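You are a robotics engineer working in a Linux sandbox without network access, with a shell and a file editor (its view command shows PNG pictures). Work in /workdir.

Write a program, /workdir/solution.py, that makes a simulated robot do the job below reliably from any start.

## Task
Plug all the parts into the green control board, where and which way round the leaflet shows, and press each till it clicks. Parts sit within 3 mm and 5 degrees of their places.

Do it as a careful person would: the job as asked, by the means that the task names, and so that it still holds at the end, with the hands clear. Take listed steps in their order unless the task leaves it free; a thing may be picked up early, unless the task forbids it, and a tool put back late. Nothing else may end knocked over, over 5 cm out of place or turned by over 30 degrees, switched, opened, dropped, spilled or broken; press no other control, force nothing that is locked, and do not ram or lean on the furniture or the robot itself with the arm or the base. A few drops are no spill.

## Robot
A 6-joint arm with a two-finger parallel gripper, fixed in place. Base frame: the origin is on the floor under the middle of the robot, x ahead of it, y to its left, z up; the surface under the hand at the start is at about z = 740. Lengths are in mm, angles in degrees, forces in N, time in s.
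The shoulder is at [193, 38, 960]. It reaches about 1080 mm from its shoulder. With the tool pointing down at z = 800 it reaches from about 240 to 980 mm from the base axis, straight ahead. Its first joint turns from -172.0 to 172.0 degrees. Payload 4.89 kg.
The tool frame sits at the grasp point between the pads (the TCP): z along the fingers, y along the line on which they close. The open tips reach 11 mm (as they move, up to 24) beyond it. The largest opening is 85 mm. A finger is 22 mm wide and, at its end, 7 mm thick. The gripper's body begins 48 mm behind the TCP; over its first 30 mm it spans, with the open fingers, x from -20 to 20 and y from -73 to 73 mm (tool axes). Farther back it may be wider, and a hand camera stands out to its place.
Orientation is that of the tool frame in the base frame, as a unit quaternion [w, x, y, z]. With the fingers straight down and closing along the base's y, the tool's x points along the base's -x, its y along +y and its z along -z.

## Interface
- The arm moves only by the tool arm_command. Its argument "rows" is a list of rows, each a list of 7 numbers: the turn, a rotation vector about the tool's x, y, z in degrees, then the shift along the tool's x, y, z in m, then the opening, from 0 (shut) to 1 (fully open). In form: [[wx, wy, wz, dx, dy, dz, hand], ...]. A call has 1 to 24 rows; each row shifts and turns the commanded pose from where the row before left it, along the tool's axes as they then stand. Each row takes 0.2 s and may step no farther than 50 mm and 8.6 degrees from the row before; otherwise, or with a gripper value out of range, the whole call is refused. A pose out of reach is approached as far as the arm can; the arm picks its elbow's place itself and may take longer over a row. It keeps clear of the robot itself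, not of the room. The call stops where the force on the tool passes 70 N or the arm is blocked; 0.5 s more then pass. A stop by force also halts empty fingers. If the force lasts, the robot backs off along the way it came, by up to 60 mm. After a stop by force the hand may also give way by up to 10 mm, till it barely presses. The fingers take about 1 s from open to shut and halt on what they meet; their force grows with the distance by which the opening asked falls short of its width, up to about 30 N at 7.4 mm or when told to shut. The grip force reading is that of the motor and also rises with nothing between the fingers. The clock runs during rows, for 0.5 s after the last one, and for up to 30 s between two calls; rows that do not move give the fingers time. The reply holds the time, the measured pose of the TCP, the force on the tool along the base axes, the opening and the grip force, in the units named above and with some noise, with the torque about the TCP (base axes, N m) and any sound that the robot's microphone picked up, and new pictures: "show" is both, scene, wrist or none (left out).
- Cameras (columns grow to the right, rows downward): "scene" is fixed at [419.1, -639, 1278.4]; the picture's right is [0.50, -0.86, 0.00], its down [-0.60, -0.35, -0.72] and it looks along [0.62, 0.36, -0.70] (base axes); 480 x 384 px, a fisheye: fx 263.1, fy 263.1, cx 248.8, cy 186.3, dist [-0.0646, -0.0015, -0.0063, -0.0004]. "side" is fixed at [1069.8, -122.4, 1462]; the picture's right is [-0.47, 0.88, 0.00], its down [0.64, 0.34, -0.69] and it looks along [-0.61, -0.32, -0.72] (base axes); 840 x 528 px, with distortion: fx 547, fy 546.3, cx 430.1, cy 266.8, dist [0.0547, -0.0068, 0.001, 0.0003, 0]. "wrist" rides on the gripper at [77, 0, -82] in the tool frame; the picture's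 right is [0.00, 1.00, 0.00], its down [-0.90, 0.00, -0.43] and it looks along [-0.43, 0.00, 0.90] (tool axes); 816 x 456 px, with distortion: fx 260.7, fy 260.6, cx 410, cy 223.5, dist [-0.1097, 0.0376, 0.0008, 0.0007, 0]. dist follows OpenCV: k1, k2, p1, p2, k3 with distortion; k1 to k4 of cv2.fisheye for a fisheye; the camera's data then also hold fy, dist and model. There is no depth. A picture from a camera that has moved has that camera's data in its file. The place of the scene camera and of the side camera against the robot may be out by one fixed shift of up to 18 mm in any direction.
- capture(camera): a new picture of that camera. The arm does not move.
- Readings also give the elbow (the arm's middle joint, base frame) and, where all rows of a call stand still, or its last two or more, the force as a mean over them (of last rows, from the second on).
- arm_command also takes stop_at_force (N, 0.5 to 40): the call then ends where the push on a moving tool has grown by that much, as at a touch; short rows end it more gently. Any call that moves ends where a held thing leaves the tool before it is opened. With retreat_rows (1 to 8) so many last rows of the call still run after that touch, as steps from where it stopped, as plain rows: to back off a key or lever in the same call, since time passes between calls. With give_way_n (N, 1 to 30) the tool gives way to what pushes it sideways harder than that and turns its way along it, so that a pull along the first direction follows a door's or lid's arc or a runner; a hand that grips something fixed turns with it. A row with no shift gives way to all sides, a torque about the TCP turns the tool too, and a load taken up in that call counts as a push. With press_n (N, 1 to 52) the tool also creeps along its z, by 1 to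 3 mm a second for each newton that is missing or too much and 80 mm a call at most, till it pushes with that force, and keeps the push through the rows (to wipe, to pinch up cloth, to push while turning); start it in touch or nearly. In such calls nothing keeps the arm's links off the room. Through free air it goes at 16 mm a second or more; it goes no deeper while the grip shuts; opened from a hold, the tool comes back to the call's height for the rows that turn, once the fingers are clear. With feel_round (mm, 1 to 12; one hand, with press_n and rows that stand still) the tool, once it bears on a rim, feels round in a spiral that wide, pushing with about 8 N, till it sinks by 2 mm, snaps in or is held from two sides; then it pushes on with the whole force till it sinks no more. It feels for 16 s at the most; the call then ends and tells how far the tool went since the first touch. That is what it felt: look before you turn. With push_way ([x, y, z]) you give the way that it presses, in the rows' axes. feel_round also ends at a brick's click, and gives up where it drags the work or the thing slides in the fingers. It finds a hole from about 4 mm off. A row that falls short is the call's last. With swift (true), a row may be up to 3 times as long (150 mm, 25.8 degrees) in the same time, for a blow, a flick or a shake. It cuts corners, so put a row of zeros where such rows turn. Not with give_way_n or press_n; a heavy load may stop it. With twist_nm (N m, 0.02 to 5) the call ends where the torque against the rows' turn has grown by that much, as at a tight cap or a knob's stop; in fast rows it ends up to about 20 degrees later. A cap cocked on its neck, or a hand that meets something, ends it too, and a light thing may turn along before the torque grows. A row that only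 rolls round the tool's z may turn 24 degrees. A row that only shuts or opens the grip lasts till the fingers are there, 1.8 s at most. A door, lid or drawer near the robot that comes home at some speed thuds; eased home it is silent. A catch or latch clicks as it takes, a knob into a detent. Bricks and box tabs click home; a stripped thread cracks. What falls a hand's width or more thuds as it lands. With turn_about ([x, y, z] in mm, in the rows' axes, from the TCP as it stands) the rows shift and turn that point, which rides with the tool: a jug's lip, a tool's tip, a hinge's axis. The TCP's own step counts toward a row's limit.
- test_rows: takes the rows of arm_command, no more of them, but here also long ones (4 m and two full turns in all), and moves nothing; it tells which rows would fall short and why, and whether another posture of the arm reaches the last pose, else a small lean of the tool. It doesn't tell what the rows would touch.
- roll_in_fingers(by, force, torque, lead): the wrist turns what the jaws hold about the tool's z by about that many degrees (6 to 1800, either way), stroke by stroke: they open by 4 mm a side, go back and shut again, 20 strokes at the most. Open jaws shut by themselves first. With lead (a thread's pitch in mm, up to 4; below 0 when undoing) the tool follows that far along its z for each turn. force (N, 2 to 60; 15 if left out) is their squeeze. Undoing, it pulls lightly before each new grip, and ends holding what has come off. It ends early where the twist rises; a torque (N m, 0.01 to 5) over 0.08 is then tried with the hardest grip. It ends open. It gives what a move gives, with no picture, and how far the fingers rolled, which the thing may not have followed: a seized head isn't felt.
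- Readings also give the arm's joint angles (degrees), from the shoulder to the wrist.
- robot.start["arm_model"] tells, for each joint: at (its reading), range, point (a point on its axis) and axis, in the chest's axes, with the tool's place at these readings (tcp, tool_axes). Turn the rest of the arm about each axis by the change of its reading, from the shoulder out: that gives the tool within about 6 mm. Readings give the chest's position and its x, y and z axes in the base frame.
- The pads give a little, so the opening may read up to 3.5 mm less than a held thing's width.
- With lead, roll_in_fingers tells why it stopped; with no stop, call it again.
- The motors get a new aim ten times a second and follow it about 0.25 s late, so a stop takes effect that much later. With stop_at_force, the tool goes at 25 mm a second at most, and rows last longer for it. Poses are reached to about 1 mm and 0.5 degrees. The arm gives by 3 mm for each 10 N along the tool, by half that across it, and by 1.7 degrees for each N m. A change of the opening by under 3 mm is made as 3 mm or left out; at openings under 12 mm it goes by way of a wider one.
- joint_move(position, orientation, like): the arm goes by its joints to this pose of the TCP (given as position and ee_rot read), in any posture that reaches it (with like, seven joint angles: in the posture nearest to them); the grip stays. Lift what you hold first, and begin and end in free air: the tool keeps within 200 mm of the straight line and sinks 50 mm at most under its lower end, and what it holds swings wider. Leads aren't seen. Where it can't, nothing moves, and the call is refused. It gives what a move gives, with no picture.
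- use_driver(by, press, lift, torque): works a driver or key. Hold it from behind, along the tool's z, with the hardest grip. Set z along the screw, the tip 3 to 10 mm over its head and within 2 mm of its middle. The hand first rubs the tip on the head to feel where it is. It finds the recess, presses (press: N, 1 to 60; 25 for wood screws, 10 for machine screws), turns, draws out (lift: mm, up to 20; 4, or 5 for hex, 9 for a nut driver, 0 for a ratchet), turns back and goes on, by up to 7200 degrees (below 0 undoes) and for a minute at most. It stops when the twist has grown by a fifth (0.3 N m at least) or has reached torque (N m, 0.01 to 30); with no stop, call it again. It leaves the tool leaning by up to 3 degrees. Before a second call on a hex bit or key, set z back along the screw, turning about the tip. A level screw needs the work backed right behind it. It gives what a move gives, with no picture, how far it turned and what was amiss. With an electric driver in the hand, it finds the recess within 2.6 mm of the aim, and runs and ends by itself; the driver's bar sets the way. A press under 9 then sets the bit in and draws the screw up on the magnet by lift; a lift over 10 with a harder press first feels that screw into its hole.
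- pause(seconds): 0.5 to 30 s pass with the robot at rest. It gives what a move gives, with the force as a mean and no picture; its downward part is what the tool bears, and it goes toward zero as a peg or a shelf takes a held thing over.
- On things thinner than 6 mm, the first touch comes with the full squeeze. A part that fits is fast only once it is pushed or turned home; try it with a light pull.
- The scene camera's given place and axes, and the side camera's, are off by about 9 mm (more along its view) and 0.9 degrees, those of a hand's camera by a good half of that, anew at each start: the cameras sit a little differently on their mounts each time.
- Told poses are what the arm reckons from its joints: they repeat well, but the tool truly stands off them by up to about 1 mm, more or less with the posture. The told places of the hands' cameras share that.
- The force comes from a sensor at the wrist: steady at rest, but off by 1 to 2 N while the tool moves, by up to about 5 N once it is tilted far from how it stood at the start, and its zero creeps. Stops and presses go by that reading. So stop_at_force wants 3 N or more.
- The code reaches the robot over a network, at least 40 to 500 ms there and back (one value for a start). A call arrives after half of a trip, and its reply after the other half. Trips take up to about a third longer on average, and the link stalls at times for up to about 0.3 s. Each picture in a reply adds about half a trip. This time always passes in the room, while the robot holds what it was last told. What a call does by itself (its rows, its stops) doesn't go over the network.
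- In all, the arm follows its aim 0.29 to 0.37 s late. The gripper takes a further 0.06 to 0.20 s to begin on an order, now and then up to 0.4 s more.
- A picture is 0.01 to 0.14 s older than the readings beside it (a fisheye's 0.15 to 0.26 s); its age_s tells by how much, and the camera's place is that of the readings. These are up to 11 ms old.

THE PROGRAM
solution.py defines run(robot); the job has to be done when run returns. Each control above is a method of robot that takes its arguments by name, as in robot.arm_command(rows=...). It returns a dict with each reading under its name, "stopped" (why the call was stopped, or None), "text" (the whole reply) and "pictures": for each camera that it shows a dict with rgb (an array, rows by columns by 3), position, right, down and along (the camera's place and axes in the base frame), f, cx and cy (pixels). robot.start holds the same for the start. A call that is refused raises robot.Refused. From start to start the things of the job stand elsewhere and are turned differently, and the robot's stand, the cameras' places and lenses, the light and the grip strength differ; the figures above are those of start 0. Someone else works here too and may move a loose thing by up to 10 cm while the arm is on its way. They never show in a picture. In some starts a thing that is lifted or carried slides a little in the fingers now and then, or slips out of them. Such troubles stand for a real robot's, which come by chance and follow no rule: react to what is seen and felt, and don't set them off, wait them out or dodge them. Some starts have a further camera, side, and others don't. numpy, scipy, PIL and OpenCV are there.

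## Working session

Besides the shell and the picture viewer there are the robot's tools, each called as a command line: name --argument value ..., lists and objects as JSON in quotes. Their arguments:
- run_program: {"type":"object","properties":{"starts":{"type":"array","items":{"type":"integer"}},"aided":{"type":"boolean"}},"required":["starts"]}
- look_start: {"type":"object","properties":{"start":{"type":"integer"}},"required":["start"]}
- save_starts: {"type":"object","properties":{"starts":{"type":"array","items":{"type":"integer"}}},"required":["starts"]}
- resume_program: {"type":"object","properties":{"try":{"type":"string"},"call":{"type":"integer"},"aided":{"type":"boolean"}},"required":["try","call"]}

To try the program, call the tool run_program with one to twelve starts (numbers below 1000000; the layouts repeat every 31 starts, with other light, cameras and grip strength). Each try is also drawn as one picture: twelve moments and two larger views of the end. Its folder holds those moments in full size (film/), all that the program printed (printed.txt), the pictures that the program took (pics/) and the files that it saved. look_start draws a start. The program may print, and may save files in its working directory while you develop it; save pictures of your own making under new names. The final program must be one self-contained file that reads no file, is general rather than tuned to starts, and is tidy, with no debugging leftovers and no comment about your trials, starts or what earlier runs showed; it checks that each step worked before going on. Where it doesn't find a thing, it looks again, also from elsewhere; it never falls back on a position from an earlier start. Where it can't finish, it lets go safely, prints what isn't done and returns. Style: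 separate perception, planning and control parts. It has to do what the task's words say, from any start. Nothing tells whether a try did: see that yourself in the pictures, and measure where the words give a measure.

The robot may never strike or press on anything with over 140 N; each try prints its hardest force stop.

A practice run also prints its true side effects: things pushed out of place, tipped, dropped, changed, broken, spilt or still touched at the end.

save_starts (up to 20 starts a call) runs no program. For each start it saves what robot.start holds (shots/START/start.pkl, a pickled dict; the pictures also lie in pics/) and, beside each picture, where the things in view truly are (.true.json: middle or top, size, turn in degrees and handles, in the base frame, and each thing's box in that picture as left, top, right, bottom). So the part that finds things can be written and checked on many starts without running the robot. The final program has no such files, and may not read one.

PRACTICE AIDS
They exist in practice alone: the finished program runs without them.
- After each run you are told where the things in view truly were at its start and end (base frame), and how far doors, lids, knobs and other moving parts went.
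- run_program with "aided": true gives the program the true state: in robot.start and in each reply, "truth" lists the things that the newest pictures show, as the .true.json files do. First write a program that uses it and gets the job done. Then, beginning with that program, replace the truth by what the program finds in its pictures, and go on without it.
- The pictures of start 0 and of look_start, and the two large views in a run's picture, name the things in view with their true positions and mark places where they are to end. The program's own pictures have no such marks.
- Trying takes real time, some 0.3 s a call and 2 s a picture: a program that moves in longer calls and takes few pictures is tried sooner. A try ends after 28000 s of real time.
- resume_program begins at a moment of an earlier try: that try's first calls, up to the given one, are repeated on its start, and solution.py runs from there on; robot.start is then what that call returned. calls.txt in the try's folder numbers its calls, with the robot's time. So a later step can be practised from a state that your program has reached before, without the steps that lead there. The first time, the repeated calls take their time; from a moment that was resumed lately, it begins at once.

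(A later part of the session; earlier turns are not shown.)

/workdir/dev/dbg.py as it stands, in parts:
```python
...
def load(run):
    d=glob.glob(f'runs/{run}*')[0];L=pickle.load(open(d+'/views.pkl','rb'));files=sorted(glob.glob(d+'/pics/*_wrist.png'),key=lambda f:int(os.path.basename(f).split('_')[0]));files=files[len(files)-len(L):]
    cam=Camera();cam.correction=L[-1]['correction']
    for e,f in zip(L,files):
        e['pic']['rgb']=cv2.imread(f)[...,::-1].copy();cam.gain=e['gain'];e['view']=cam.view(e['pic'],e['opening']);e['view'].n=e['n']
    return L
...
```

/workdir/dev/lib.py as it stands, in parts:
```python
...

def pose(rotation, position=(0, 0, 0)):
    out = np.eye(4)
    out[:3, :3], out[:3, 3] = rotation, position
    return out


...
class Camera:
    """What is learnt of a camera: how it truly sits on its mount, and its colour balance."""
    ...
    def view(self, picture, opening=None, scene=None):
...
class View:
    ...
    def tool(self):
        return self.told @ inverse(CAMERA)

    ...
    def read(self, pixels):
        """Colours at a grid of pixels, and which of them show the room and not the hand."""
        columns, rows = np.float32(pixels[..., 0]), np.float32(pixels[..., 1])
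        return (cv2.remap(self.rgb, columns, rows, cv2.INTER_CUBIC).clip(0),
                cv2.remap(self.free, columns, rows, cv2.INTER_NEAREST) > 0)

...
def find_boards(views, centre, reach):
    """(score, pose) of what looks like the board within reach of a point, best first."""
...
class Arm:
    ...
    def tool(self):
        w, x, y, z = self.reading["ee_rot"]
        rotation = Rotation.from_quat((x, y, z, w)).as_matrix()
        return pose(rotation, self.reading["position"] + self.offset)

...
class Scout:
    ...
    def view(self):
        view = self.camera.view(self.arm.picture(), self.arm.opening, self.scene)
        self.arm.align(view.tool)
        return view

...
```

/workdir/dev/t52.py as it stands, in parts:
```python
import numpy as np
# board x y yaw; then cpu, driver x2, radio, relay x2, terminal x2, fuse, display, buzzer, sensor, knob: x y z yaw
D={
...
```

run_program --starts '[126,102,103,104,105,106,107,108,109,110,111,112]'

```text
start 126: the program ran to its end; ended at 1221 s after 587 calls; force stops 0; side effects: none; picture: runs/035_start126/film.png
truly, at the start (base frame, mm): carrier board middle [605.0, 308.0, 759.0], turned -45.0 degrees; processor module middle [331.0, 334.0, 749.0], turned -6.0 degrees; motor driver middle [661.0, 418.0, 751.0], turned 99.0 degrees; motor driver middle [731.0, 204.0, 751.0], turned -36.0 degrees; radio module middle [461.0, 408.0, 749.0], turned -175.0 degrees; relay middle [621.0, 95.0, 748.0], turned 152.0 degrees; relay middle [698.0, 94.0, 748.0], turned -130.0 degrees; terminal block middle [367.0, 237.0, 746.0], turned -121.0 degrees; terminal block middle [505.0, 462.0, 746.0], turned 143.0 degrees; blade fuse middle [561.0, 506.0, 743.0], turned -128.0 degrees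; display module middle [383.0, 390.0, 749.0], turned -36.0 degrees; buzzer middle [429.0, 359.0, 749.0], turned 145.0 degrees; distance sensor middle [566.0, 181.0, 749.0], turned -15.0 degrees; speed knob middle [585.0, 38.0, 748.0], turned -48.0 degrees; yellow plug middle [810.0, -137.0, 766.0], turned 135.0 degrees; yellow lead middle [752.0, -50.0, 748.0]
truly, at the end (base frame, mm): carrier board middle [605.0, 307.0, 759.0], turned -45.0 degrees; processor module middle [594.0, 318.0, 767.0], turned -45.0 degrees; motor driver middle [633.0, 279.0, 768.0], turned -45.0 degrees; motor driver middle [660.0, 252.0, 768.0], turned -45.0 degrees; radio module middle [552.0, 359.0, 771.0], turned -45.0 degrees; relay middle [669.0, 312.0, 769.0], turned 135.0 degrees; relay middle [694.0, 286.0, 769.0], turned 135.0 degrees; terminal block middle [613.0, 367.0, 768.0], turned 135.0 degrees; terminal block middle [585.0, 395.0, 768.0], turned 135.0 degrees; blade fuse middle [641.0, 339.0, 767.0], turned 135.0 degrees; display module middle [554.0, 296.0, 767.0], turned -45.0 degrees; buzzer middle [517.0, 329.0, 766.0], turned 106.0 degrees; distance sensor middle [623.0, 226.0, 772.0], turned -44.0 degrees; speed knob middle [588.0, 259.0, 774.0], turned -78.0 degrees; control board leaflet middle [828.0, 479.0, 873.0], turned -35.0 degrees; parts holder middle [485.0, 223.0, 748.0], turned -49.0 degrees
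processor module: the part has slipped out of the fingers
blade fuse: the part gives way in the fingers
All the parts are plugged in.

start 102: the program ran to its end; ended at 1029 s after 448 calls; force stops 0; side effects: none; picture: runs/035_start102/film.png
truly, at the start (base frame, mm): carrier board middle [638.0, -498.0, 759.0], turned 177.0 degrees; processor module middle [792.0, -539.0, 749.0], turned -90.0 degrees; motor driver middle [414.0, -528.0, 751.0], turned -115.0 degrees; motor driver middle [434.0, -403.0, 751.0], turned 0.0 degrees; radio module middle [718.0, -295.0, 749.0], turned 152.0 degrees; relay middle [471.0, -583.0, 748.0], turned 41.0 degrees; relay middle [467.0, -510.0, 748.0], turned -77.0 degrees; terminal block middle [425.0, -330.0, 746.0], turned -4.0 degrees; terminal block middle [649.0, -294.0, 746.0], turned 115.0 degrees; blade fuse middle [773.0, -264.0, 743.0], turned -85.0 degrees; display module middle [811.0, -316.0, 749.0], turned 123.0 degrees; buzzer middle [826.0, -434.0, 749.0], turned -157.0 degrees; distance sensor middle [423.0, -262.0, 747.0], turned -164.0 degrees; speed knob middle [408.0, -571.0, 748.0], turned -106.0 degrees; parts holder middle [640.0, -356.0, 748.0], turned -180.0 degrees; blue lead middle [282.0, -426.0, 748.0]
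truly, at the end (base frame, mm): carrier board middle [638.0, -497.0, 759.0], turned 177.0 degrees; processor module middle [653.0, -498.0, 767.0], turned 177.0 degrees; motor driver middle [598.0, -495.0, 768.0], turned 177.0 degrees; motor driver middle [560.0, -494.0, 768.0], turned 177.0 degrees; radio module middle [712.0, -501.0, 771.0], turned 177.0 degrees; relay middle [594.0, -543.0, 769.0], turned -2.0 degrees; relay middle [558.0, -542.0, 769.0], turned -3.0 degrees; terminal block middle [712.0, -549.0, 768.0], turned -3.0 degrees; terminal block middle [672.0, -547.0, 768.0], turned -3.0 degrees; blade fuse middle [633.0, -545.0, 767.0], turned -2.0 degrees; display module middle [668.0, -455.0, 767.0], turned 177.0 degrees; buzzer middle [718.0, -455.0, 766.0], turned 140.0 degrees; distance sensor middle [570.0, -449.0, 772.0], turned 177.0 degrees; speed knob middle [618.0, -450.0, 774.0], turned -34.0 degrees; control board leaflet middle [607.0, -773.0, 873.0], turned -172.0 degrees; parts holder middle [640.0, -356.0, 748.0], turned -180.0 degrees
All the parts are plugged in.

start 103: the program ran to its end; ended at 1003 s after 530 calls; force stops 0; side effects: none; picture: runs/035_start103/film.png
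truly, at the start (base frame, mm): carrier board middle [464.0, 673.0, 759.0], turned -106.0 degrees; processor module middle [465.0, 850.0, 749.0], turned -170.0 degrees; motor driver middle [468.0, 457.0, 751.0], turned 76.0 degrees; motor driver middle [420.0, 449.0, 751.0], turned 150.0 degrees; radio module middle [367.0, 842.0, 749.0], turned -166.0 degrees; relay middle [294.0, 450.0, 748.0], turned -21.0 degrees; relay middle [274.0, 493.0, 748.0], turned 2.0 degrees; terminal block middle [218.0, 783.0, 746.0], turned 171.0 degrees; terminal block middle [546.0, 846.0, 746.0], turned -151.0 degrees; blade fuse middle [297.0, 580.0, 748.0], turned 134.0 degrees; display module middle [298.0, 880.0, 749.0], turned -3.0 degrees; buzzer middle [246.0, 867.0, 749.0], turned 141.0 degrees; distance sensor middle [235.0, 611.0, 747.0], turned 108.0 degrees; speed knob middle [556.0, 516.0, 748.0], turned 93.0 degrees; blue plug middle [396.0, 230.0, 766.0], turned 90.0 degrees; black plug middle [436.0, 230.0, 766.0], turned 90.0 degrees
truly, at the end (base frame, mm): carrier board middle [464.0, 673.0, 759.0], turned -106.0 degrees; processor module middle [468.0, 687.0, 767.0], turned -106.0 degrees; motor driver middle [442.0, 598.0, 768.0], turned -106.0 degrees; motor driver middle [453.0, 634.0, 768.0], turned -106.0 degrees; radio module middle [485.0, 744.0, 771.0], turned -106.0 degrees; relay middle [488.0, 584.0, 769.0], turned 74.0 degrees; relay middle [498.0, 619.0, 769.0], turned 74.0 degrees; terminal block middle [520.0, 694.0, 768.0], turned 73.0 degrees; terminal block middle [531.0, 732.0, 768.0], turned 74.0 degrees; blade fuse middle [509.0, 656.0, 767.0], turned 75.0 degrees; display module middle [430.0, 712.0, 767.0], turned -106.0 degrees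; buzzer middle [442.0, 760.0, 766.0], turned 56.0 degrees; distance sensor middle [400.0, 618.0, 772.0], turned -106.0 degrees; speed knob middle [413.0, 665.0, 774.0], turned 137.0 degrees; parts holder middle [307.0, 690.0, 748.0], turned -96.0 degrees; control board leaflet middle [711.0, 693.0, 873.0], turned -85.0 degrees
blade fuse: the fingers closed to 0.0 mm, not 18.8
All the parts are plugged in.

start 104: the program ran to its end; ended at 990 s after 536 calls; force stops 0; side effects: none; picture: runs/035_start104/film.png
truly, at the start (base frame, mm): carrier board middle [740.0, -570.0, 759.0], turned 176.0 degrees; processor module middle [802.0, -327.0, 749.0], turned -39.0 degrees; motor driver middle [546.0, -367.0, 751.0], turned -105.0 degrees; motor driver middle [566.0, -582.0, 751.0], turned -166.0 degrees; radio module middle [913.0, -454.0, 749.0], turned -77.0 degrees; relay middle [583.0, -499.0, 748.0], turned -107.0 degrees; relay middle [519.0, -319.0, 748.0], turned -35.0 degrees; terminal block middle [704.0, -388.0, 751.0], turned 50.0 degrees; terminal block middle [489.0, -433.0, 746.0], turned -128.0 degrees; blade fuse middle [589.0, -627.0, 743.0], turned -8.0 degrees; display module middle [935.0, -386.0, 749.0], turned -125.0 degrees; buzzer middle [870.0, -326.0, 749.0], turned 137.0 degrees; distance sensor middle [497.0, -523.0, 747.0], turned -132.0 degrees; speed knob middle [769.0, -452.0, 748.0], turned 87.0 degrees
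truly, at the end (base frame, mm): carrier board middle [738.0, -569.0, 759.0], turned 176.0 degrees; processor module middle [753.0, -570.0, 767.0], turned 176.0 degrees; motor driver middle [699.0, -566.0, 768.0], turned 176.0 degrees; motor driver middle [661.0, -563.0, 768.0], turned 176.0 degrees; radio module middle [812.0, -574.0, 771.0], turned 176.0 degrees; relay middle [693.0, -614.0, 769.0], turned -4.0 degrees; relay middle [657.0, -611.0, 769.0], turned -4.0 degrees; terminal block middle [811.0, -622.0, 768.0], turned -4.0 degrees; terminal block middle [771.0, -620.0, 768.0], turned -4.0 degrees; blade fuse middle [732.0, -617.0, 767.0], turned -4.0 degrees; display module middle [770.0, -527.0, 767.0], turned 176.0 degrees; buzzer middle [820.0, -529.0, 766.0], turned 127.0 degrees; distance sensor middle [672.0, -519.0, 772.0], turned 176.0 degrees; speed knob middle [720.0, -522.0, 774.0], turned 170.0 degrees; parts holder middle [748.0, -401.0, 748.0], turned -178.0 degrees; control board leaflet middle [676.0, -816.0, 873.0], turned -178.0 degrees
All the parts are plugged in.

start 105: the program ran to its end; ended at 1390 s after 612 calls; force stops 1, the hardest at 70 N; side effects: none; picture: runs/035_start105/film.png
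truly, at the start (base frame, mm): carrier board middle [627.0, -482.0, 759.0], turned -178.0 degrees; processor module middle [826.0, -278.0, 749.0], turned 170.0 degrees; motor driver middle [490.0, -353.0, 751.0], turned 65.0 degrees; motor driver middle [411.0, -457.0, 751.0], turned -87.0 degrees; radio module middle [410.0, -581.0, 749.0], turned -24.0 degrees; relay middle [767.0, -283.0, 748.0], turned 93.0 degrees; relay middle [523.0, -603.0, 748.0], turned 115.0 degrees; terminal block middle [824.0, -451.0, 746.0], turned -101.0 degrees; terminal block middle [643.0, -604.0, 746.0], turned -100.0 degrees; blade fuse middle [472.0, -456.0, 743.0], turned -36.0 degrees; display module middle [821.0, -360.0, 749.0], turned -46.0 degrees; buzzer middle [508.0, -278.0, 749.0], turned -30.0 degrees; distance sensor middle [697.0, -285.0, 747.0], turned -87.0 degrees; speed knob middle [394.0, -417.0, 748.0], turned -18.0 degrees; yellow lead middle [283.0, -346.0, 748.0]; yellow plug middle [180.0, -326.0, 766.0], turned 0.0 degrees
truly, at the end (base frame, mm): carrier board middle [627.0, -482.0, 759.0], turned -178.0 degrees; processor module middle [642.0, -481.0, 767.0], turned -178.0 degrees; motor driver middle [587.0, -484.0, 768.0], turned -178.0 degrees; motor driver middle [549.0, -485.0, 768.0], turned -178.0 degrees; radio module middle [701.0, -479.0, 771.0], turned -178.0 degrees; relay middle [551.0, -533.0, 769.0], turned 3.0 degrees; relay middle [587.0, -532.0, 769.0], turned 2.0 degrees; terminal block middle [665.0, -528.0, 768.0], turned 3.0 degrees; terminal block middle [705.0, -527.0, 768.0], turned -178.0 degrees; blade fuse middle [626.0, -530.0, 767.0], turned 2.0 degrees; display module middle [653.0, -437.0, 767.0], turned -177.0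 degrees; buzzer middle [703.0, -433.0, 766.0], turned -63.0 degrees; distance sensor middle [555.0, -439.0, 772.0], turned -177.0 degrees; speed knob middle [603.0, -437.0, 774.0], turned 51.0 degrees; control board leaflet middle [553.0, -766.0, 873.0], turned 174.0 degrees; parts holder middle [640.0, -356.0, 748.0], turned -180.0 degrees
terminal block: the arm has met something: stopped in row 6: the force on the tool passed its limit at 70 N (the readings are from after the stop); the commanded pose is now the measured one
terminal block: the part can't be set there as it is now held
All the parts are plugged in.

start 106: the program ran to its end; ended at 1156 s after 497 calls; force stops 0; side effects: none; picture: runs/035_start106/film.png
truly, at the start (base frame, mm): carrier board middle [459.0, 665.0, 759.0], turned -79.0 degrees; processor module middle [244.0, 843.0, 749.0], turned -37.0 degrees; motor driver middle [533.0, 433.0, 751.0], turned -153.0 degrees; motor driver middle [282.0, 442.0, 751.0], turned -131.0 degrees; radio module middle [233.0, 701.0, 749.0], turned -117.0 degrees; relay middle [407.0, 500.0, 748.0], turned -68.0 degrees; relay middle [269.0, 786.0, 748.0], turned -95.0 degrees; terminal block middle [236.0, 609.0, 746.0], turned 3.0 degrees; terminal block middle [236.0, 506.0, 746.0], turned 52.0 degrees; blade fuse middle [471.0, 445.0, 743.0], turned 113.0 degrees; display module middle [331.0, 830.0, 749.0], turned -99.0 degrees; buzzer middle [453.0, 848.0, 749.0], turned 156.0 degrees; distance sensor middle [536.0, 490.0, 747.0], turned -104.0 degrees; speed knob middle [340.0, 462.0, 748.0], turned 19.0 degrees; parts holder middle [306.0, 640.0, 748.0], turned -90.0 degrees
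truly, at the end (base frame, mm): carrier board middle [459.0, 665.0, 759.0], turned -79.0 degrees; processor module middle [456.0, 679.0, 767.0], turned -79.0 degrees; motor driver middle [473.0, 588.0, 768.0], turned -79.0 degrees; motor driver middle [466.0, 626.0, 768.0], turned -79.0 degrees; radio module middle [445.0, 738.0, 771.0], turned -79.0 degrees; relay middle [520.0, 597.0, 769.0], turned 101.0 degrees; relay middle [514.0, 632.0, 769.0], turned 101.0 degrees; terminal block middle [492.0, 748.0, 768.0], turned 100.0 degrees; terminal block middle [499.0, 709.0, 768.0], turned 100.0 degrees; blade fuse middle [506.0, 671.0, 767.0], turned 101.0 degrees; display module middle [410.0, 684.0, 767.0], turned -79.0 degrees; buzzer middle [399.0, 733.0, 766.0], turned 110.0 degrees; distance sensor middle [427.0, 588.0, 772.0], turned -80.0 degrees; speed knob middle [418.0, 635.0, 774.0], turned 69.0 degrees; control board leaflet middle [719.0, 592.0, 873.0], turned -85.0 degrees; parts holder middle [306.0, 640.0, 748.0], turned -90.0 degrees
All the parts are plugged in.

start 107: the program ran to its end; ended at 1165 s after 544 calls; force stops 0; side effects: none; picture: runs/035_start107/film.png
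truly, at the start (base frame, mm): carrier board middle [690.0, -596.0, 759.0], turned -180.0 degrees; processor module middle [888.0, -450.0, 749.0], turned -62.0 degrees; motor driver middle [438.0, -486.0, 751.0], turned -134.0 degrees; motor driver middle [530.0, -561.0, 751.0], turned 85.0 degrees; radio module middle [881.0, -388.0, 749.0], turned -46.0 degrees; relay middle [409.0, -369.0, 748.0], turned 122.0 degrees; relay middle [509.0, -640.0, 748.0], turned -20.0 degrees; terminal block middle [697.0, -720.0, 746.0], turned 32.0 degrees; terminal block middle [690.0, -398.0, 746.0], turned -177.0 degrees; blade fuse middle [495.0, -407.0, 743.0], turned -124.0 degrees; display module middle [886.0, -612.0, 749.0], turned -11.0 degrees; buzzer middle [899.0, -539.0, 749.0], turned 77.0 degrees; distance sensor middle [541.0, -470.0, 747.0], turned 118.0 degrees; speed knob middle [549.0, -689.0, 748.0], turned 47.0 degrees; blue plug middle [230.0, -506.0, 766.0], turned 0.0 degrees; blue plug middle [230.0, -546.0, 766.0], turned 0.0 degrees
truly, at the end (base frame, mm): carrier board middle [689.0, -595.0, 759.0], turned 180.0 degrees; processor module middle [704.0, -595.0, 767.0], turned -180.0 degrees; motor driver middle [611.0, -595.0, 768.0], turned -180.0 degrees; motor driver middle [649.0, -595.0, 768.0], turned 180.0 degrees; radio module middle [763.0, -596.0, 771.0], turned -180.0 degrees; relay middle [647.0, -643.0, 769.0], turned 0.0 degrees; relay middle [611.0, -643.0, 769.0], turned 0.0 degrees; terminal block middle [765.0, -644.0, 768.0], turned 0.0 degrees; terminal block middle [725.0, -643.0, 768.0], turned 0.0 degrees; blade fuse middle [686.0, -643.0, 767.0], turned 0.0 degrees; display module middle [717.0, -551.0, 767.0],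 turned 180.0 degrees; buzzer middle [767.0, -550.0, 766.0], turned 16.0 degrees; distance sensor middle [619.0, -550.0, 772.0], turned 180.0 degrees; speed knob middle [667.0, -549.0, 774.0], turned 41.0 degrees; parts holder middle [690.0, -456.0, 748.0], turned -180.0 degrees; control board leaflet middle [658.0, -855.0, 873.0], turned 178.0 degrees
All the parts are plugged in.

start 108: the program ran to its end; ended at 1225 s after 545 calls; force stops 0; side effects: none; picture: runs/035_start108/film.png
truly, at the start (base frame, mm): carrier board middle [760.0, -482.0, 759.0], turned 180.0 degrees; processor module middle [916.0, -413.0, 749.0], turned 78.0 degrees; motor driver middle [505.0, -488.0, 751.0], turned -102.0 degrees; motor driver middle [712.0, -293.0, 751.0], turned -145.0 degrees; radio module middle [900.0, -322.0, 749.0], turned 76.0 degrees; relay middle [766.0, -631.0, 748.0], turned 14.0 degrees; relay middle [601.0, -565.0, 748.0], turned 92.0 degrees; terminal block middle [630.0, -621.0, 746.0], turned 140.0 degrees; terminal block middle [688.0, -606.0, 746.0], turned 100.0 degrees; blade fuse middle [561.0, -356.0, 743.0], turned 41.0 degrees; display module middle [780.0, -289.0, 749.0], turned 138.0 degrees; buzzer middle [951.0, -323.0, 749.0], turned -4.0 degrees; distance sensor middle [499.0, -345.0, 747.0], turned -65.0 degrees; speed knob middle [511.0, -428.0, 748.0], turned 73.0 degrees; black plug middle [280.0, -486.0, 766.0], turned 0.0 degrees; blue plug middle [280.0, -446.0, 766.0], turned 0.0 degrees
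truly, at the end (base frame, mm): carrier board middle [759.0, -481.0, 759.0], turned 180.0 degrees; processor module middle [774.0, -481.0, 767.0], turned -179.0 degrees; motor driver middle [681.0, -481.0, 768.0], turned 180.0 degrees; motor driver middle [719.0, -481.0, 768.0], turned -180.0 degrees; radio module middle [833.0, -481.0, 771.0], turned -180.0 degrees; relay middle [717.0, -529.0, 769.0], turned 0.0 degrees; relay middle [681.0, -529.0, 769.0], turned 0.0 degrees; terminal block middle [835.0, -529.0, 768.0], turned 0.0 degrees; terminal block middle [795.0, -529.0, 768.0], turned 0.0 degrees; blade fuse middle [756.0, -529.0, 767.0], turned 0.0 degrees; display module middle [787.0, -437.0, 767.0], turned -180.0 degrees; buzzer middle [837.0, -435.0, 766.0], turned 23.0 degrees; distance sensor middle [689.0, -436.0, 772.0], turned 180.0 degrees; speed knob middle [737.0, -435.0, 774.0], turned 122.0 degrees; parts holder middle [740.0, -356.0, 748.0], turned -180.0 degrees; control board leaflet middle [724.0, -769.0, 873.0], turned -179.0 degrees
motor driver: the part isn't where it was seen
All the parts are plugged in.

start 109: the program ran to its end; ended at 1092 s after 537 calls; force stops 0; side effects: none; picture: runs/035_start109/film.png
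truly, at the start (base frame, mm): carrier board middle [690.0, -496.0, 759.0], turned -180.0 degrees; processor module middle [853.0, -561.0, 749.0], turned -3.0 degrees; motor driver middle [518.0, -520.0, 751.0], turned 115.0 degrees; motor driver middle [543.0, -586.0, 751.0], turned -166.0 degrees; radio module middle [736.0, -294.0, 749.0], turned -20.0 degrees; relay middle [496.0, -324.0, 748.0], turned -44.0 degrees; relay middle [478.0, -473.0, 748.0], turned 63.0 degrees; terminal block middle [877.0, -383.0, 746.0], turned -58.0 degrees; terminal block middle [881.0, -502.0, 746.0], turned -151.0 degrees; blade fuse middle [849.0, -428.0, 743.0], turned -64.0 degrees; display module middle [886.0, -320.0, 749.0], turned -121.0 degrees; buzzer middle [797.0, -272.0, 749.0], turned -20.0 degrees; distance sensor middle [617.0, -286.0, 747.0], turned 8.0 degrees; speed knob middle [521.0, -458.0, 748.0], turned 22.0 degrees; red plug middle [230.0, -566.0, 766.0], turned 0.0 degrees; black plug middle [230.0, -526.0, 766.0], turned 0.0 degrees
truly, at the end (base frame, mm): carrier board middle [690.0, -496.0, 759.0], turned -180.0 degrees; processor module middle [705.0, -496.0, 767.0], turned -180.0 degrees; motor driver middle [650.0, -496.0, 768.0], turned -180.0 degrees; motor driver middle [612.0, -496.0, 768.0], turned -180.0 degrees; radio module middle [764.0, -496.0, 771.0], turned -180.0 degrees; relay middle [612.0, -544.0, 769.0], turned 0.0 degrees; relay middle [648.0, -544.0, 769.0], turned 0.0 degrees; terminal block middle [766.0, -544.0, 768.0], turned 0.0 degrees; terminal block middle [726.0, -544.0, 768.0], turned 0.0 degrees; blade fuse middle [687.0, -544.0, 767.0], turned 1.0 degrees; display module middle [718.0, -452.0, 767.0],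 turned -180.0 degrees; buzzer middle [768.0, -450.0, 766.0], turned -79.0 degrees; distance sensor middle [620.0, -450.0, 772.0], turned -180.0 degrees; speed knob middle [668.0, -450.0, 774.0], turned 82.0 degrees; parts holder middle [690.0, -356.0, 748.0], turned -180.0 degrees; control board leaflet middle [626.0, -741.0, 873.0], turned -175.0 degrees
processor module: the part has slipped out of the fingers
All the parts are plugged in.

start 110: the program ran to its end; ended at 1002 s after 519 calls; force stops 0; side effects: none; picture: runs/035_start110/film.png
truly, at the start (base frame, mm): carrier board middle [540.0, -593.0, 759.0], turned -177.0 degrees; processor module middle [747.0, -628.0, 749.0], turned 52.0 degrees; motor driver middle [428.0, -403.0, 751.0], turned -82.0 degrees; motor driver middle [340.0, -450.0, 751.0], turned -1.0 degrees; radio module middle [744.0, -418.0, 749.0], turned 57.0 degrees; relay middle [532.0, -376.0, 748.0], turned 100.0 degrees; relay middle [379.0, -496.0, 748.0], turned -68.0 degrees; terminal block middle [815.0, -591.0, 746.0], turned 0.0 degrees; terminal block middle [765.0, -487.0, 746.0], turned -108.0 degrees; blade fuse middle [670.0, -392.0, 743.0], turned -99.0 degrees; display module middle [618.0, -381.0, 749.0], turned 33.0 degrees; buzzer middle [430.0, -480.0, 749.0], turned -134.0 degrees; distance sensor middle [380.0, -400.0, 747.0], turned -93.0 degrees; speed knob middle [351.0, -553.0, 748.0], turned -155.0 degrees
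truly, at the end (base frame, mm): carrier board middle [490.0, -613.0, 759.0], turned -178.0 degrees; processor module middle [505.0, -612.0, 767.0], turned -178.0 degrees; motor driver middle [450.0, -614.0, 768.0], turned -178.0 degrees; motor driver middle [412.0, -616.0, 768.0], turned -178.0 degrees; radio module middle [564.0, -610.0, 771.0], turned -179.0 degrees; relay middle [450.0, -662.0, 769.0], turned 2.0 degrees; relay middle [414.0, -664.0, 769.0], turned 2.0 degrees; terminal block middle [568.0, -658.0, 768.0], turned 2.0 degrees; terminal block middle [528.0, -660.0, 768.0], turned 2.0 degrees; blade fuse middle [489.0, -661.0, 767.0], turned 2.0 degrees; display module middle [517.0, -568.0, 767.0], turned -178.0 degrees; buzzer middle [567.0, -564.0, 766.0], turned -149.0 degrees; distance sensor middle [419.0, -570.0, 772.0], turned -178.0 degrees; speed knob middle [467.0, -568.0, 774.0], turned -156.0 degrees; control board leaflet middle [572.0, -812.0, 873.0], turned -180.0 degrees; red lead middle [233.0, -686.0, 748.0]
While looking round: the board's print can't be read
All the parts are plugged in.

start 111: the program ran to its end; ended at 1379 s after 652 calls; force stops 0; side effects: none; picture: runs/035_start111/film.png
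truly, at the start (base frame, mm): carrier board middle [738.0, -503.0, 759.0], turned 174.0 degrees; processor module middle [904.0, -502.0, 749.0], turned -21.0 degrees; motor driver middle [591.0, -396.0, 751.0], turned 59.0 degrees; motor driver middle [582.0, -278.0, 751.0], turned 15.0 degrees; radio module middle [888.0, -353.0, 749.0], turned -6.0 degrees; relay middle [575.0, -481.0, 748.0], turned 106.0 degrees; relay middle [558.0, -330.0, 748.0], turned -158.0 degrees; terminal block middle [941.0, -456.0, 746.0], turned -159.0 degrees; terminal block middle [883.0, -295.0, 746.0], turned 161.0 degrees; blade fuse middle [516.0, -331.0, 743.0], turned 147.0 degrees; display module middle [972.0, -349.0, 749.0], turned 63.0 degrees; buzzer middle [928.0, -270.0, 749.0], turned -94.0 degrees; distance sensor middle [787.0, -296.0, 747.0], turned -117.0 degrees; speed knob middle [526.0, -620.0, 748.0], turned 48.0 degrees; blue plug middle [280.0, -446.0, 766.0], turned 0.0 degrees; black plug middle [280.0, -486.0, 766.0], turned 0.0 degrees
truly, at the end (base frame, mm): carrier board middle [738.0, -503.0, 759.0], turned 174.0 degrees; processor module middle [752.0, -504.0, 767.0], turned 174.0 degrees; motor driver middle [660.0, -494.0, 768.0], turned 174.0 degrees; motor driver middle [698.0, -498.0, 768.0], turned 175.0 degrees; radio module middle [811.0, -510.0, 771.0], turned 174.0 degrees; relay middle [655.0, -542.0, 769.0], turned 175.0 degrees; relay middle [691.0, -546.0, 769.0], turned -6.0 degrees; terminal block middle [768.0, -554.0, 768.0], turned 174.0 degrees; terminal block middle [808.0, -558.0, 768.0], turned -6.0 degrees; blade fuse middle [729.0, -550.0, 767.0], turned -6.0 degrees; display module middle [770.0, -462.0, 767.0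], turned 173.0 degrees; buzzer middle [820.0, -465.0, 766.0], turned -157.0 degrees; distance sensor middle [673.0, -450.0, 772.0], turned 174.0 degrees; speed knob middle [721.0, -454.0, 774.0], turned 113.0 degrees; parts holder middle [740.0, -356.0, 748.0], turned -180.0 degrees; control board leaflet middle [720.0, -751.0, 873.0], turned -178.0 degrees
motor driver: the part has slipped out of the fingers
relay: the part has slipped out of the fingers
terminal block: the part has slipped out of the fingers
All the parts are plugged in.

start 112: the program ran to its end; ended at 1141 s after 565 calls; force stops 0; side effects: none; picture: runs/035_start112/film.png
truly, at the start (base frame, mm): carrier board middle [482.0, -545.0, 759.0], turned -178.0 degrees; processor module middle [669.0, -524.0, 749.0], turned -178.0 degrees; motor driver middle [283.0, -627.0, 751.0], turned -20.0 degrees; motor driver middle [281.0, -580.0, 751.0], turned -158.0 degrees; radio module middle [699.0, -397.0, 749.0], turned -102.0 degrees; relay middle [268.0, -360.0, 748.0], turned 174.0 degrees; relay middle [288.0, -672.0, 748.0], turned 60.0 degrees; terminal block middle [297.0, -410.0, 746.0], turned -53.0 degrees; terminal block middle [663.0, -646.0, 746.0], turned 52.0 degrees; blade fuse middle [613.0, -667.0, 743.0], turned 58.0 degrees; display module middle [561.0, -329.0, 749.0], turned -32.0 degrees; buzzer middle [706.0, -642.0, 749.0], turned -44.0 degrees; distance sensor middle [645.0, -410.0, 747.0], turned -88.0 degrees; speed knob middle [513.0, -663.0, 748.0], turned 30.0 degrees; blue plug middle [30.0, -496.0, 766.0], turned 0.0 degrees; black plug middle [30.0, -536.0, 766.0], turned 0.0 degrees
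truly, at the end (base frame, mm): carrier board middle [481.0, -545.0, 759.0], turned -178.0 degrees; processor module middle [496.0, -544.0, 767.0], turned -177.0 degrees; motor driver middle [404.0, -548.0, 768.0], turned -178.0 degrees; motor driver middle [442.0, -546.0, 768.0], turned -178.0 degrees; radio module middle [555.0, -542.0, 771.0], turned -178.0 degrees; relay middle [442.0, -594.0, 769.0], turned -178.0 degrees; relay middle [406.0, -596.0, 769.0], turned 3.0 degrees; terminal block middle [559.0, -589.0, 768.0], turned 3.0 degrees; terminal block middle [520.0, -591.0, 768.0], turned 2.0 degrees; blade fuse middle [481.0, -593.0, 767.0], turned 2.0 degrees; display module middle [508.0, -500.0, 767.0], turned -177.0 degrees; buzzer middle [557.0, -495.0, 766.0], turned -77.0 degrees; distance sensor middle [410.0, -502.0, 772.0], turned -177.0 degrees; speed knob middle [458.0, -500.0, 774.0], turned 108.0 degrees; control board leaflet middle [469.0, -809.0, 873.0], turned -178.0 degrees; parts holder middle [490.0, -406.0, 748.0], turned -180.0 degrees
All the parts are plugged in.
```

```bash
cd /workdir && python3 - <<'E'
import re
src=open('dev/t52.py').read()
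new='''D={
126:"605 307 -45;594 318 767 -45;633 279 768 -45;660 252 768 -45;552 359 771 -45;669 312 769 135;694 286 769 135;613 367 768 135;585 395 768 135;641 339 767 135;554 296 767 -45;517 329 766 0;623 226 772 -44;588 259 774 0",
102:"638 -497 177;653 -498 767 177;598 -495 768 177;560 -494 768 177;712 -501 771 177;594 -543 769 -2;558 -542 769 -3;712 -549 768 -3;672 -547 768 -3;633 -545 767 -2;668 -455 767 177;718 -455 766 0;570 -449 772 177;618 -450 774 0",
103:"464 673 -106;468 687 767 -106;442 598 768 -106;453 634 768 -106;485 744 771 -106;488 584 769 74;498 619 769 74;520 694 768 73;531 732 768 74;509 656 767 75;430 712 767 -106;442 760 766 0;400 618 772 -106;413 665 774 0",
104:"738 -569 176;753 -570 767 176;699 -566 768 176;661 -563 768 176;812 -574 771 176;693 -614 769 -4;657 -611 769 -4;811 -622 768 -4;771 -620 768 -4;732 -617 767 -4;770 -527 767 176;820 -529 766 0;672 -519 772 176;720 -522 774 0",
105:"627 -482 -178;642 -481 767 -178;587 -484 768 -178;549 -485 768 -178;701 -479 771 -178;551 -533 769 3;587 -532 769 2;665 -528 768 3;705 -527 768 -178;626 -530 767 2;653 -437 767 -177;703 -433 766 0;555 -439 772 -177;603 -437 774 0",
106:"459 665 -79;456 679 767 -79;473 588 768 -79;466 626 768 -79;445 738 771 -79;520 597 769 101;514 632 769 101;492 748 768 100;499 709 768 100;506 671 767 101;410 684 767 -79;399 733 766 0;427 588 772 -80;418 635 774 0",
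107:"689 -595 180;704 -595 767 180;611 -595 768 180;649 -595 768 180;763 -596 771 180;647 -643 769 0;611 -643 769 0;765 -644 768 0;725 -643 768 0;686 -643 767 0;717 -551 767 180;767 -550 766 0;619 -550 772 180;667 -549 774 0",
108:"759 -481 180;774 -481 767 -179;681 -481 768 180;719 -481 768 180;833 -481 771 180;717 -529 769 0;681 -529 769 0;835 -529 768 0;795 -529 768 0;756 -529 767 0;787 -437 767 180;837 -435 766 0;689 -436 772 180;737 -435 774 0",
109:"690 -496 180;705 -496 767 180;650 -496 768 180;612 -496 768 180;764 -496 771 180;612 -544 769 0;648 -544 769 0;766 -544 768 0;726 -544 768 0;687 -544 767 1;718 -452 767 180;768 -450 766 0;620 -450 772 180;668 -450 774 0",
110:"490 -613 -178;505 -612 767 -178;450 -614 768 -178;412 -616 768 -178;564 -610 771 -179;450 -662 769 2;414 -664 769 2;568 -658 768 2;528 -660 768 2;489 -661 767 2;517 -568 767 -178;567 -564 766 0;419 -570 772 -178;467 -568 774 0",
111:"738 -503 174;752 -504 767 174;660 -494 768 174;698 -498 768 175;811 -510 771 174;655 -542 769 175;691 -546 769 -6;768 -554 768 174;808 -558 768 -6;729 -550 767 -6;770 -462 767 173;820 -465 766 0;673 -450 772 174;721 -454 774 0",
112:"481 -545 -178;496 -544 767 -177;404 -548 768 -178;442 -546 768 -178;555 -542 771 -178;442 -594 769 -178;406 -596 769 3;559 -589 768 3;520 -591 768 2;481 -593 767 2;508 -500 767 -177;557 -495 766 0;410 -502 772 -177;458 -500 774 0"}
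'''
exec('import numpy as np\n'+new+src[src.index('S=['):])
import json,glob,os
for f in sorted(glob.glob('runs/035_start105/pics/*_wrist.json')):
    d=json.load(open(f));n=int(os.path.basename(f)[:3])
    if 270<n<470: print(n, [round(x) for x in d['position']], [round(x,2) for x in d['along']])
E
grep -n -i "stop\|force" runs/035_start105/calls.txt | head; ls runs/035_start110/pics | grep png | head -24 | tr '\n' ' '
```

```text
126 worst offset 1.6 mm, worst angle 1
102 worst offset 1.7 mm, worst angle 1
103 worst offset 1.0 mm, worst angle 1
104 worst offset 1.1 mm, worst angle 0
105 worst offset 1.1 mm, worst angle 1
106 worst offset 1.2 mm, worst angle 1
107 worst offset 1.0 mm, worst angle 0
108 worst offset 1.0 mm, worst angle 1
109 worst offset 1.0 mm, worst angle 1
110 worst offset 1.1 mm, worst angle 1
111 worst offset 1.1 mm, worst angle 1
112 worst offset 1.5 mm, worst angle 1
279 [838, -374, 851] [-0.02, 0.43, -0.9]
284 [400, -467, 887] [-0.0, -0.43, -0.9]
293 [399, -543, 893] [-0.07, -0.25, -0.96]
295 [428, -593, 881] [-0.45, 0.37, -0.82]
297 [348, -542, 906] [0.56, -0.0, -0.83]
306 [347, -543, 870] [0.57, -0.0, -0.82]
310 [545, -414, 860] [0.04, -0.82, -0.57]
327 [627, -579, 888] [-0.06, -0.38, -0.92]
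329 [693, -633, 879] [-0.58, 0.22, -0.78]
332 [524, -584, 836] [0.82, -0.15, -0.56]
341 [524, -585, 801] [0.81, -0.14, -0.56]
345 [344, -544, 908] [0.57, 0.0, -0.82]
354 [397, -543, 894] [-0.26, -0.0, -0.96]
356 [471, -502, 866] [-0.55, -0.51, -0.66]
358 [399, -466, 892] [-0.0, -0.44, -0.9]
366 [397, -468, 857] [0.01, -0.43, -0.9]
370 [628, -531, 911] [0.43, 0.02, -0.9]
381 [798, -437, 888] [0.39, 0.04, -0.92]
383 [853, -452, 888] [-0.29, 0.24, -0.93]
386 [792, -446, 911] [0.41, -0.08, -0.91]
398 [791, -446, 876] [0.42, -0.08, -0.91]
401 [658, -403, 837] [0.04, -0.91, -0.42]
414 [367, -543, 912] [0.43, 0.0, -0.9]
423 [400, -542, 890] [-0.25, -0.07, -0.96]
425 [357, -470, 862] [0.26, -0.72, -0.65]
427 [348, -541, 910] [0.54, -0.01, -0.84]
435 [343, -543, 872] [0.58, 0.0, -0.82]
439 [659, -407, 862] [0.03, -0.82, -0.57]
455 [659, -406, 862] [0.03, -0.82, -0.57]
459 [352, -543, 920] [0.57, 0.0, -0.82]
467 [397, -543, 888] [-0.25, -0.07, -0.97]
469 [441, -470, 861] [-0.26, -0.71, -0.65]
000_scene.png 000_side.png 000_wrist.png 002_wrist.png 005_wrist.png 008_wrist.png 010_wrist.png 013_wrist.png 016_wrist.png 018_wrist.png 021_wrist.png 024_wrist.png 027_wrist.png 030_wrist.png 032_wrist.png 035_wrist.png 038_wrist.png 041_wrist.png 043_wrist.png 046_wrist.png 050_wrist.png 053_wrist.png 056_wrist.png 059_wrist.png 
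```

View /workdir/runs/035_start105/film.png

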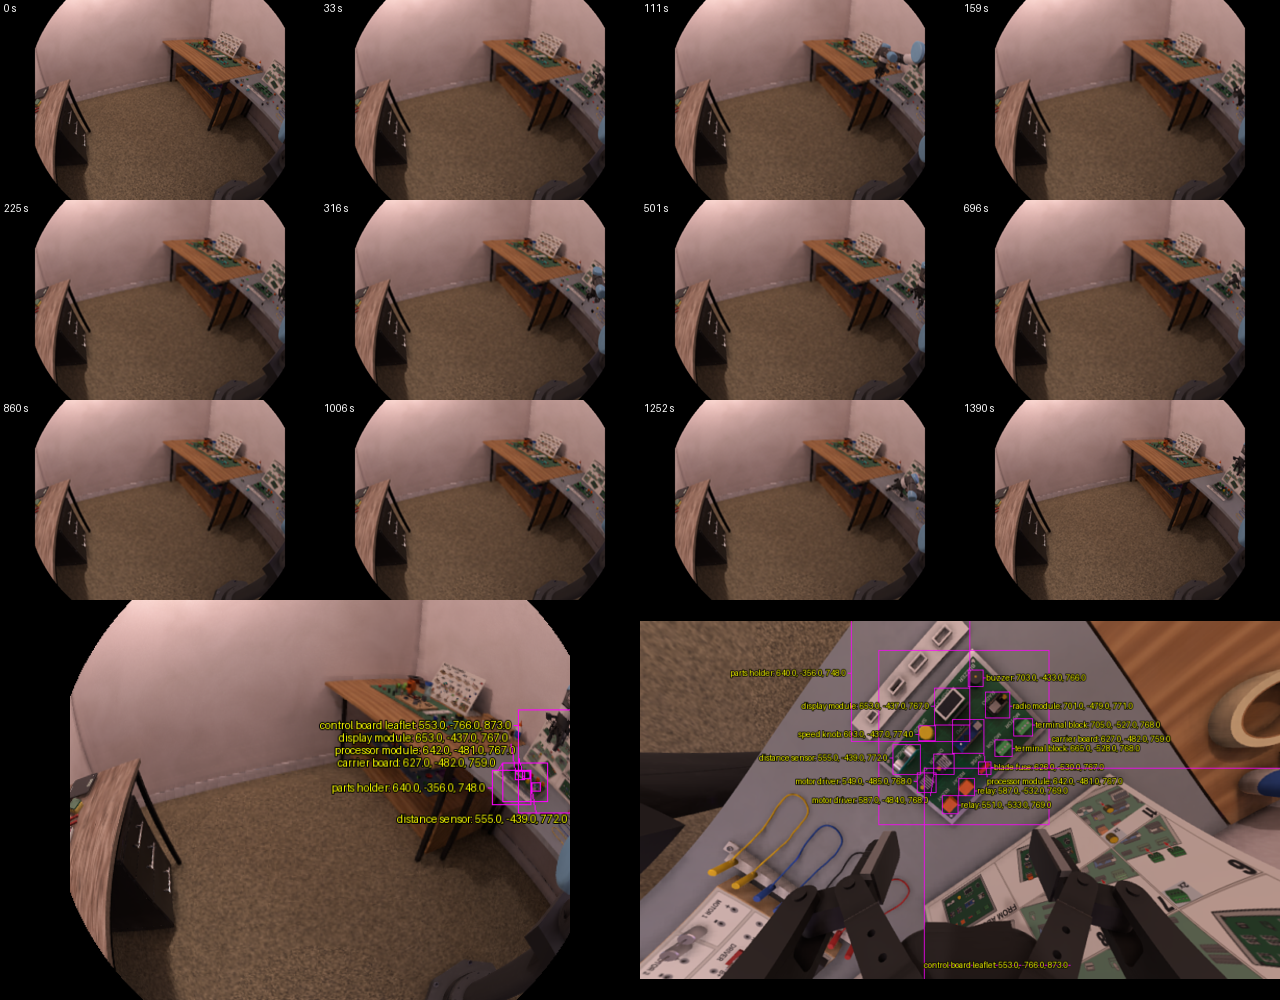

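View /workdir/runs/035_start110/film.png

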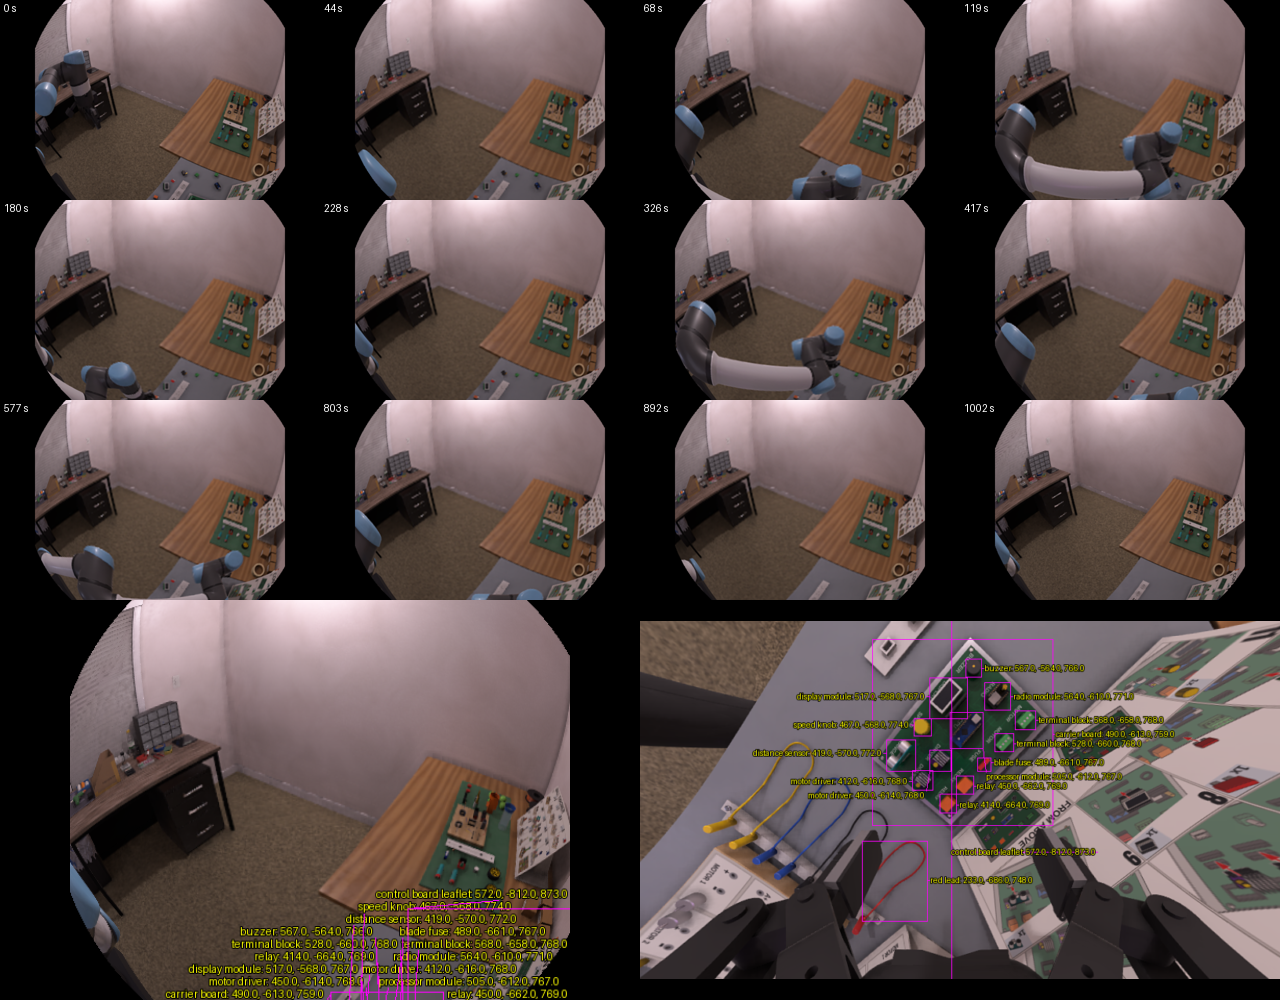

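```bash
cd /workdir && python3 - <<'E'
import cv2,numpy as np,json
def sheet(d,ns,out,cols=2):
    ims=[]
    for n in ns:
        im=cv2.imread(f'{d}/pics/{n:03d}_wrist.png');cv2.putText(im,str(n),(8,30),0,1,(0,255,255),2);ims.append(im)
    cv2.imwrite(out,np.vstack([np.hstack(ims[i:i+cols]) for i in range(0,len(ims),cols)]))
sheet('runs/035_start105',[398,401,414,439],'/tmp/s105.png')
import sys;sys.path.insert(0,'dev')
from lib import *
# board position seen in each early picture of start 110
for n in (2,5,8,10,13,16,18,21,24,27,30,32):
    p=json.load(open(f'runs/035_start110/pics/{n:03d}_wrist.json'));p['rgb']=cv2.imread(f'runs/035_start110/pics/{n:03d}_wrist.png')[...,::-1]
    v=Camera().view(p,85)
    s,b=find_boards([v],np.array([520,-600,758.]),200)[0]
    print(n,'cam',np.round(p['position']),'tool z',round(v.tool[2,3]),'board',round(s,2),b[:2,3].round())
E
sed -n 362,382p runs/035_start105/calls.txt
```

```text
2 cam [ 504. -506. 1150.] tool z 1062 board 1.33 [ 535. -599.]
5 cam [ 534. -681. 1150.] tool z 1069 board 1.45 [ 541. -600.]
8 cam [ 538. -600.  939.] tool z 844 board 1.06 [ 487. -620.]
10 cam [ 432. -600.  904.] tool z 859 board 1.1 [ 484. -614.]
13 cam [ 590. -509.  905.] tool z 859 board 1.45 [ 484. -609.]
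16 cam [ 528. -709.  906.] tool z 847 board 1.38 [ 496. -612.]
18 cam [ 619. -612.  884.] tool z 842 board 1.41 [ 496. -608.]
21 cam [ 474. -515.  858.] tool z 824 board 1.3 [ 487. -605.]
24 cam [ 433. -667.  858.] tool z 838 board 0.75 [ 484. -620.]
27 cam [ 545. -580. 1158.] tool z 1064 board 1.3 [ 490. -623.]
30 cam [ 327. -614. 1124.] tool z 1062 board 1.38 [ 484. -615.]
32 cam [ 489. -612.  938.] tool z 844 board 1.3 [ 487. -620.]
362 851.0 s arm_command
363 856.3 s arm_command
364 857.5 s arm_command
365 858.8 s arm_command
366 860.5 s arm_command
367 863.0 s arm_command
368 865.7 s arm_command
369 867.6 s arm_command
370 869.6 s arm_command
371 871.1 s arm_command
372 873.8 s arm_command
373 875.0 s arm_command
374 879.0 s arm_command
375 880.4 s arm_command
376 886.8 s arm_command
377 888.0 s arm_command
378 889.5 s arm_command
379 890.8 s arm_command
380 893.0 s arm_command
381 894.2 s arm_command
382 895.5 s arm_command
```

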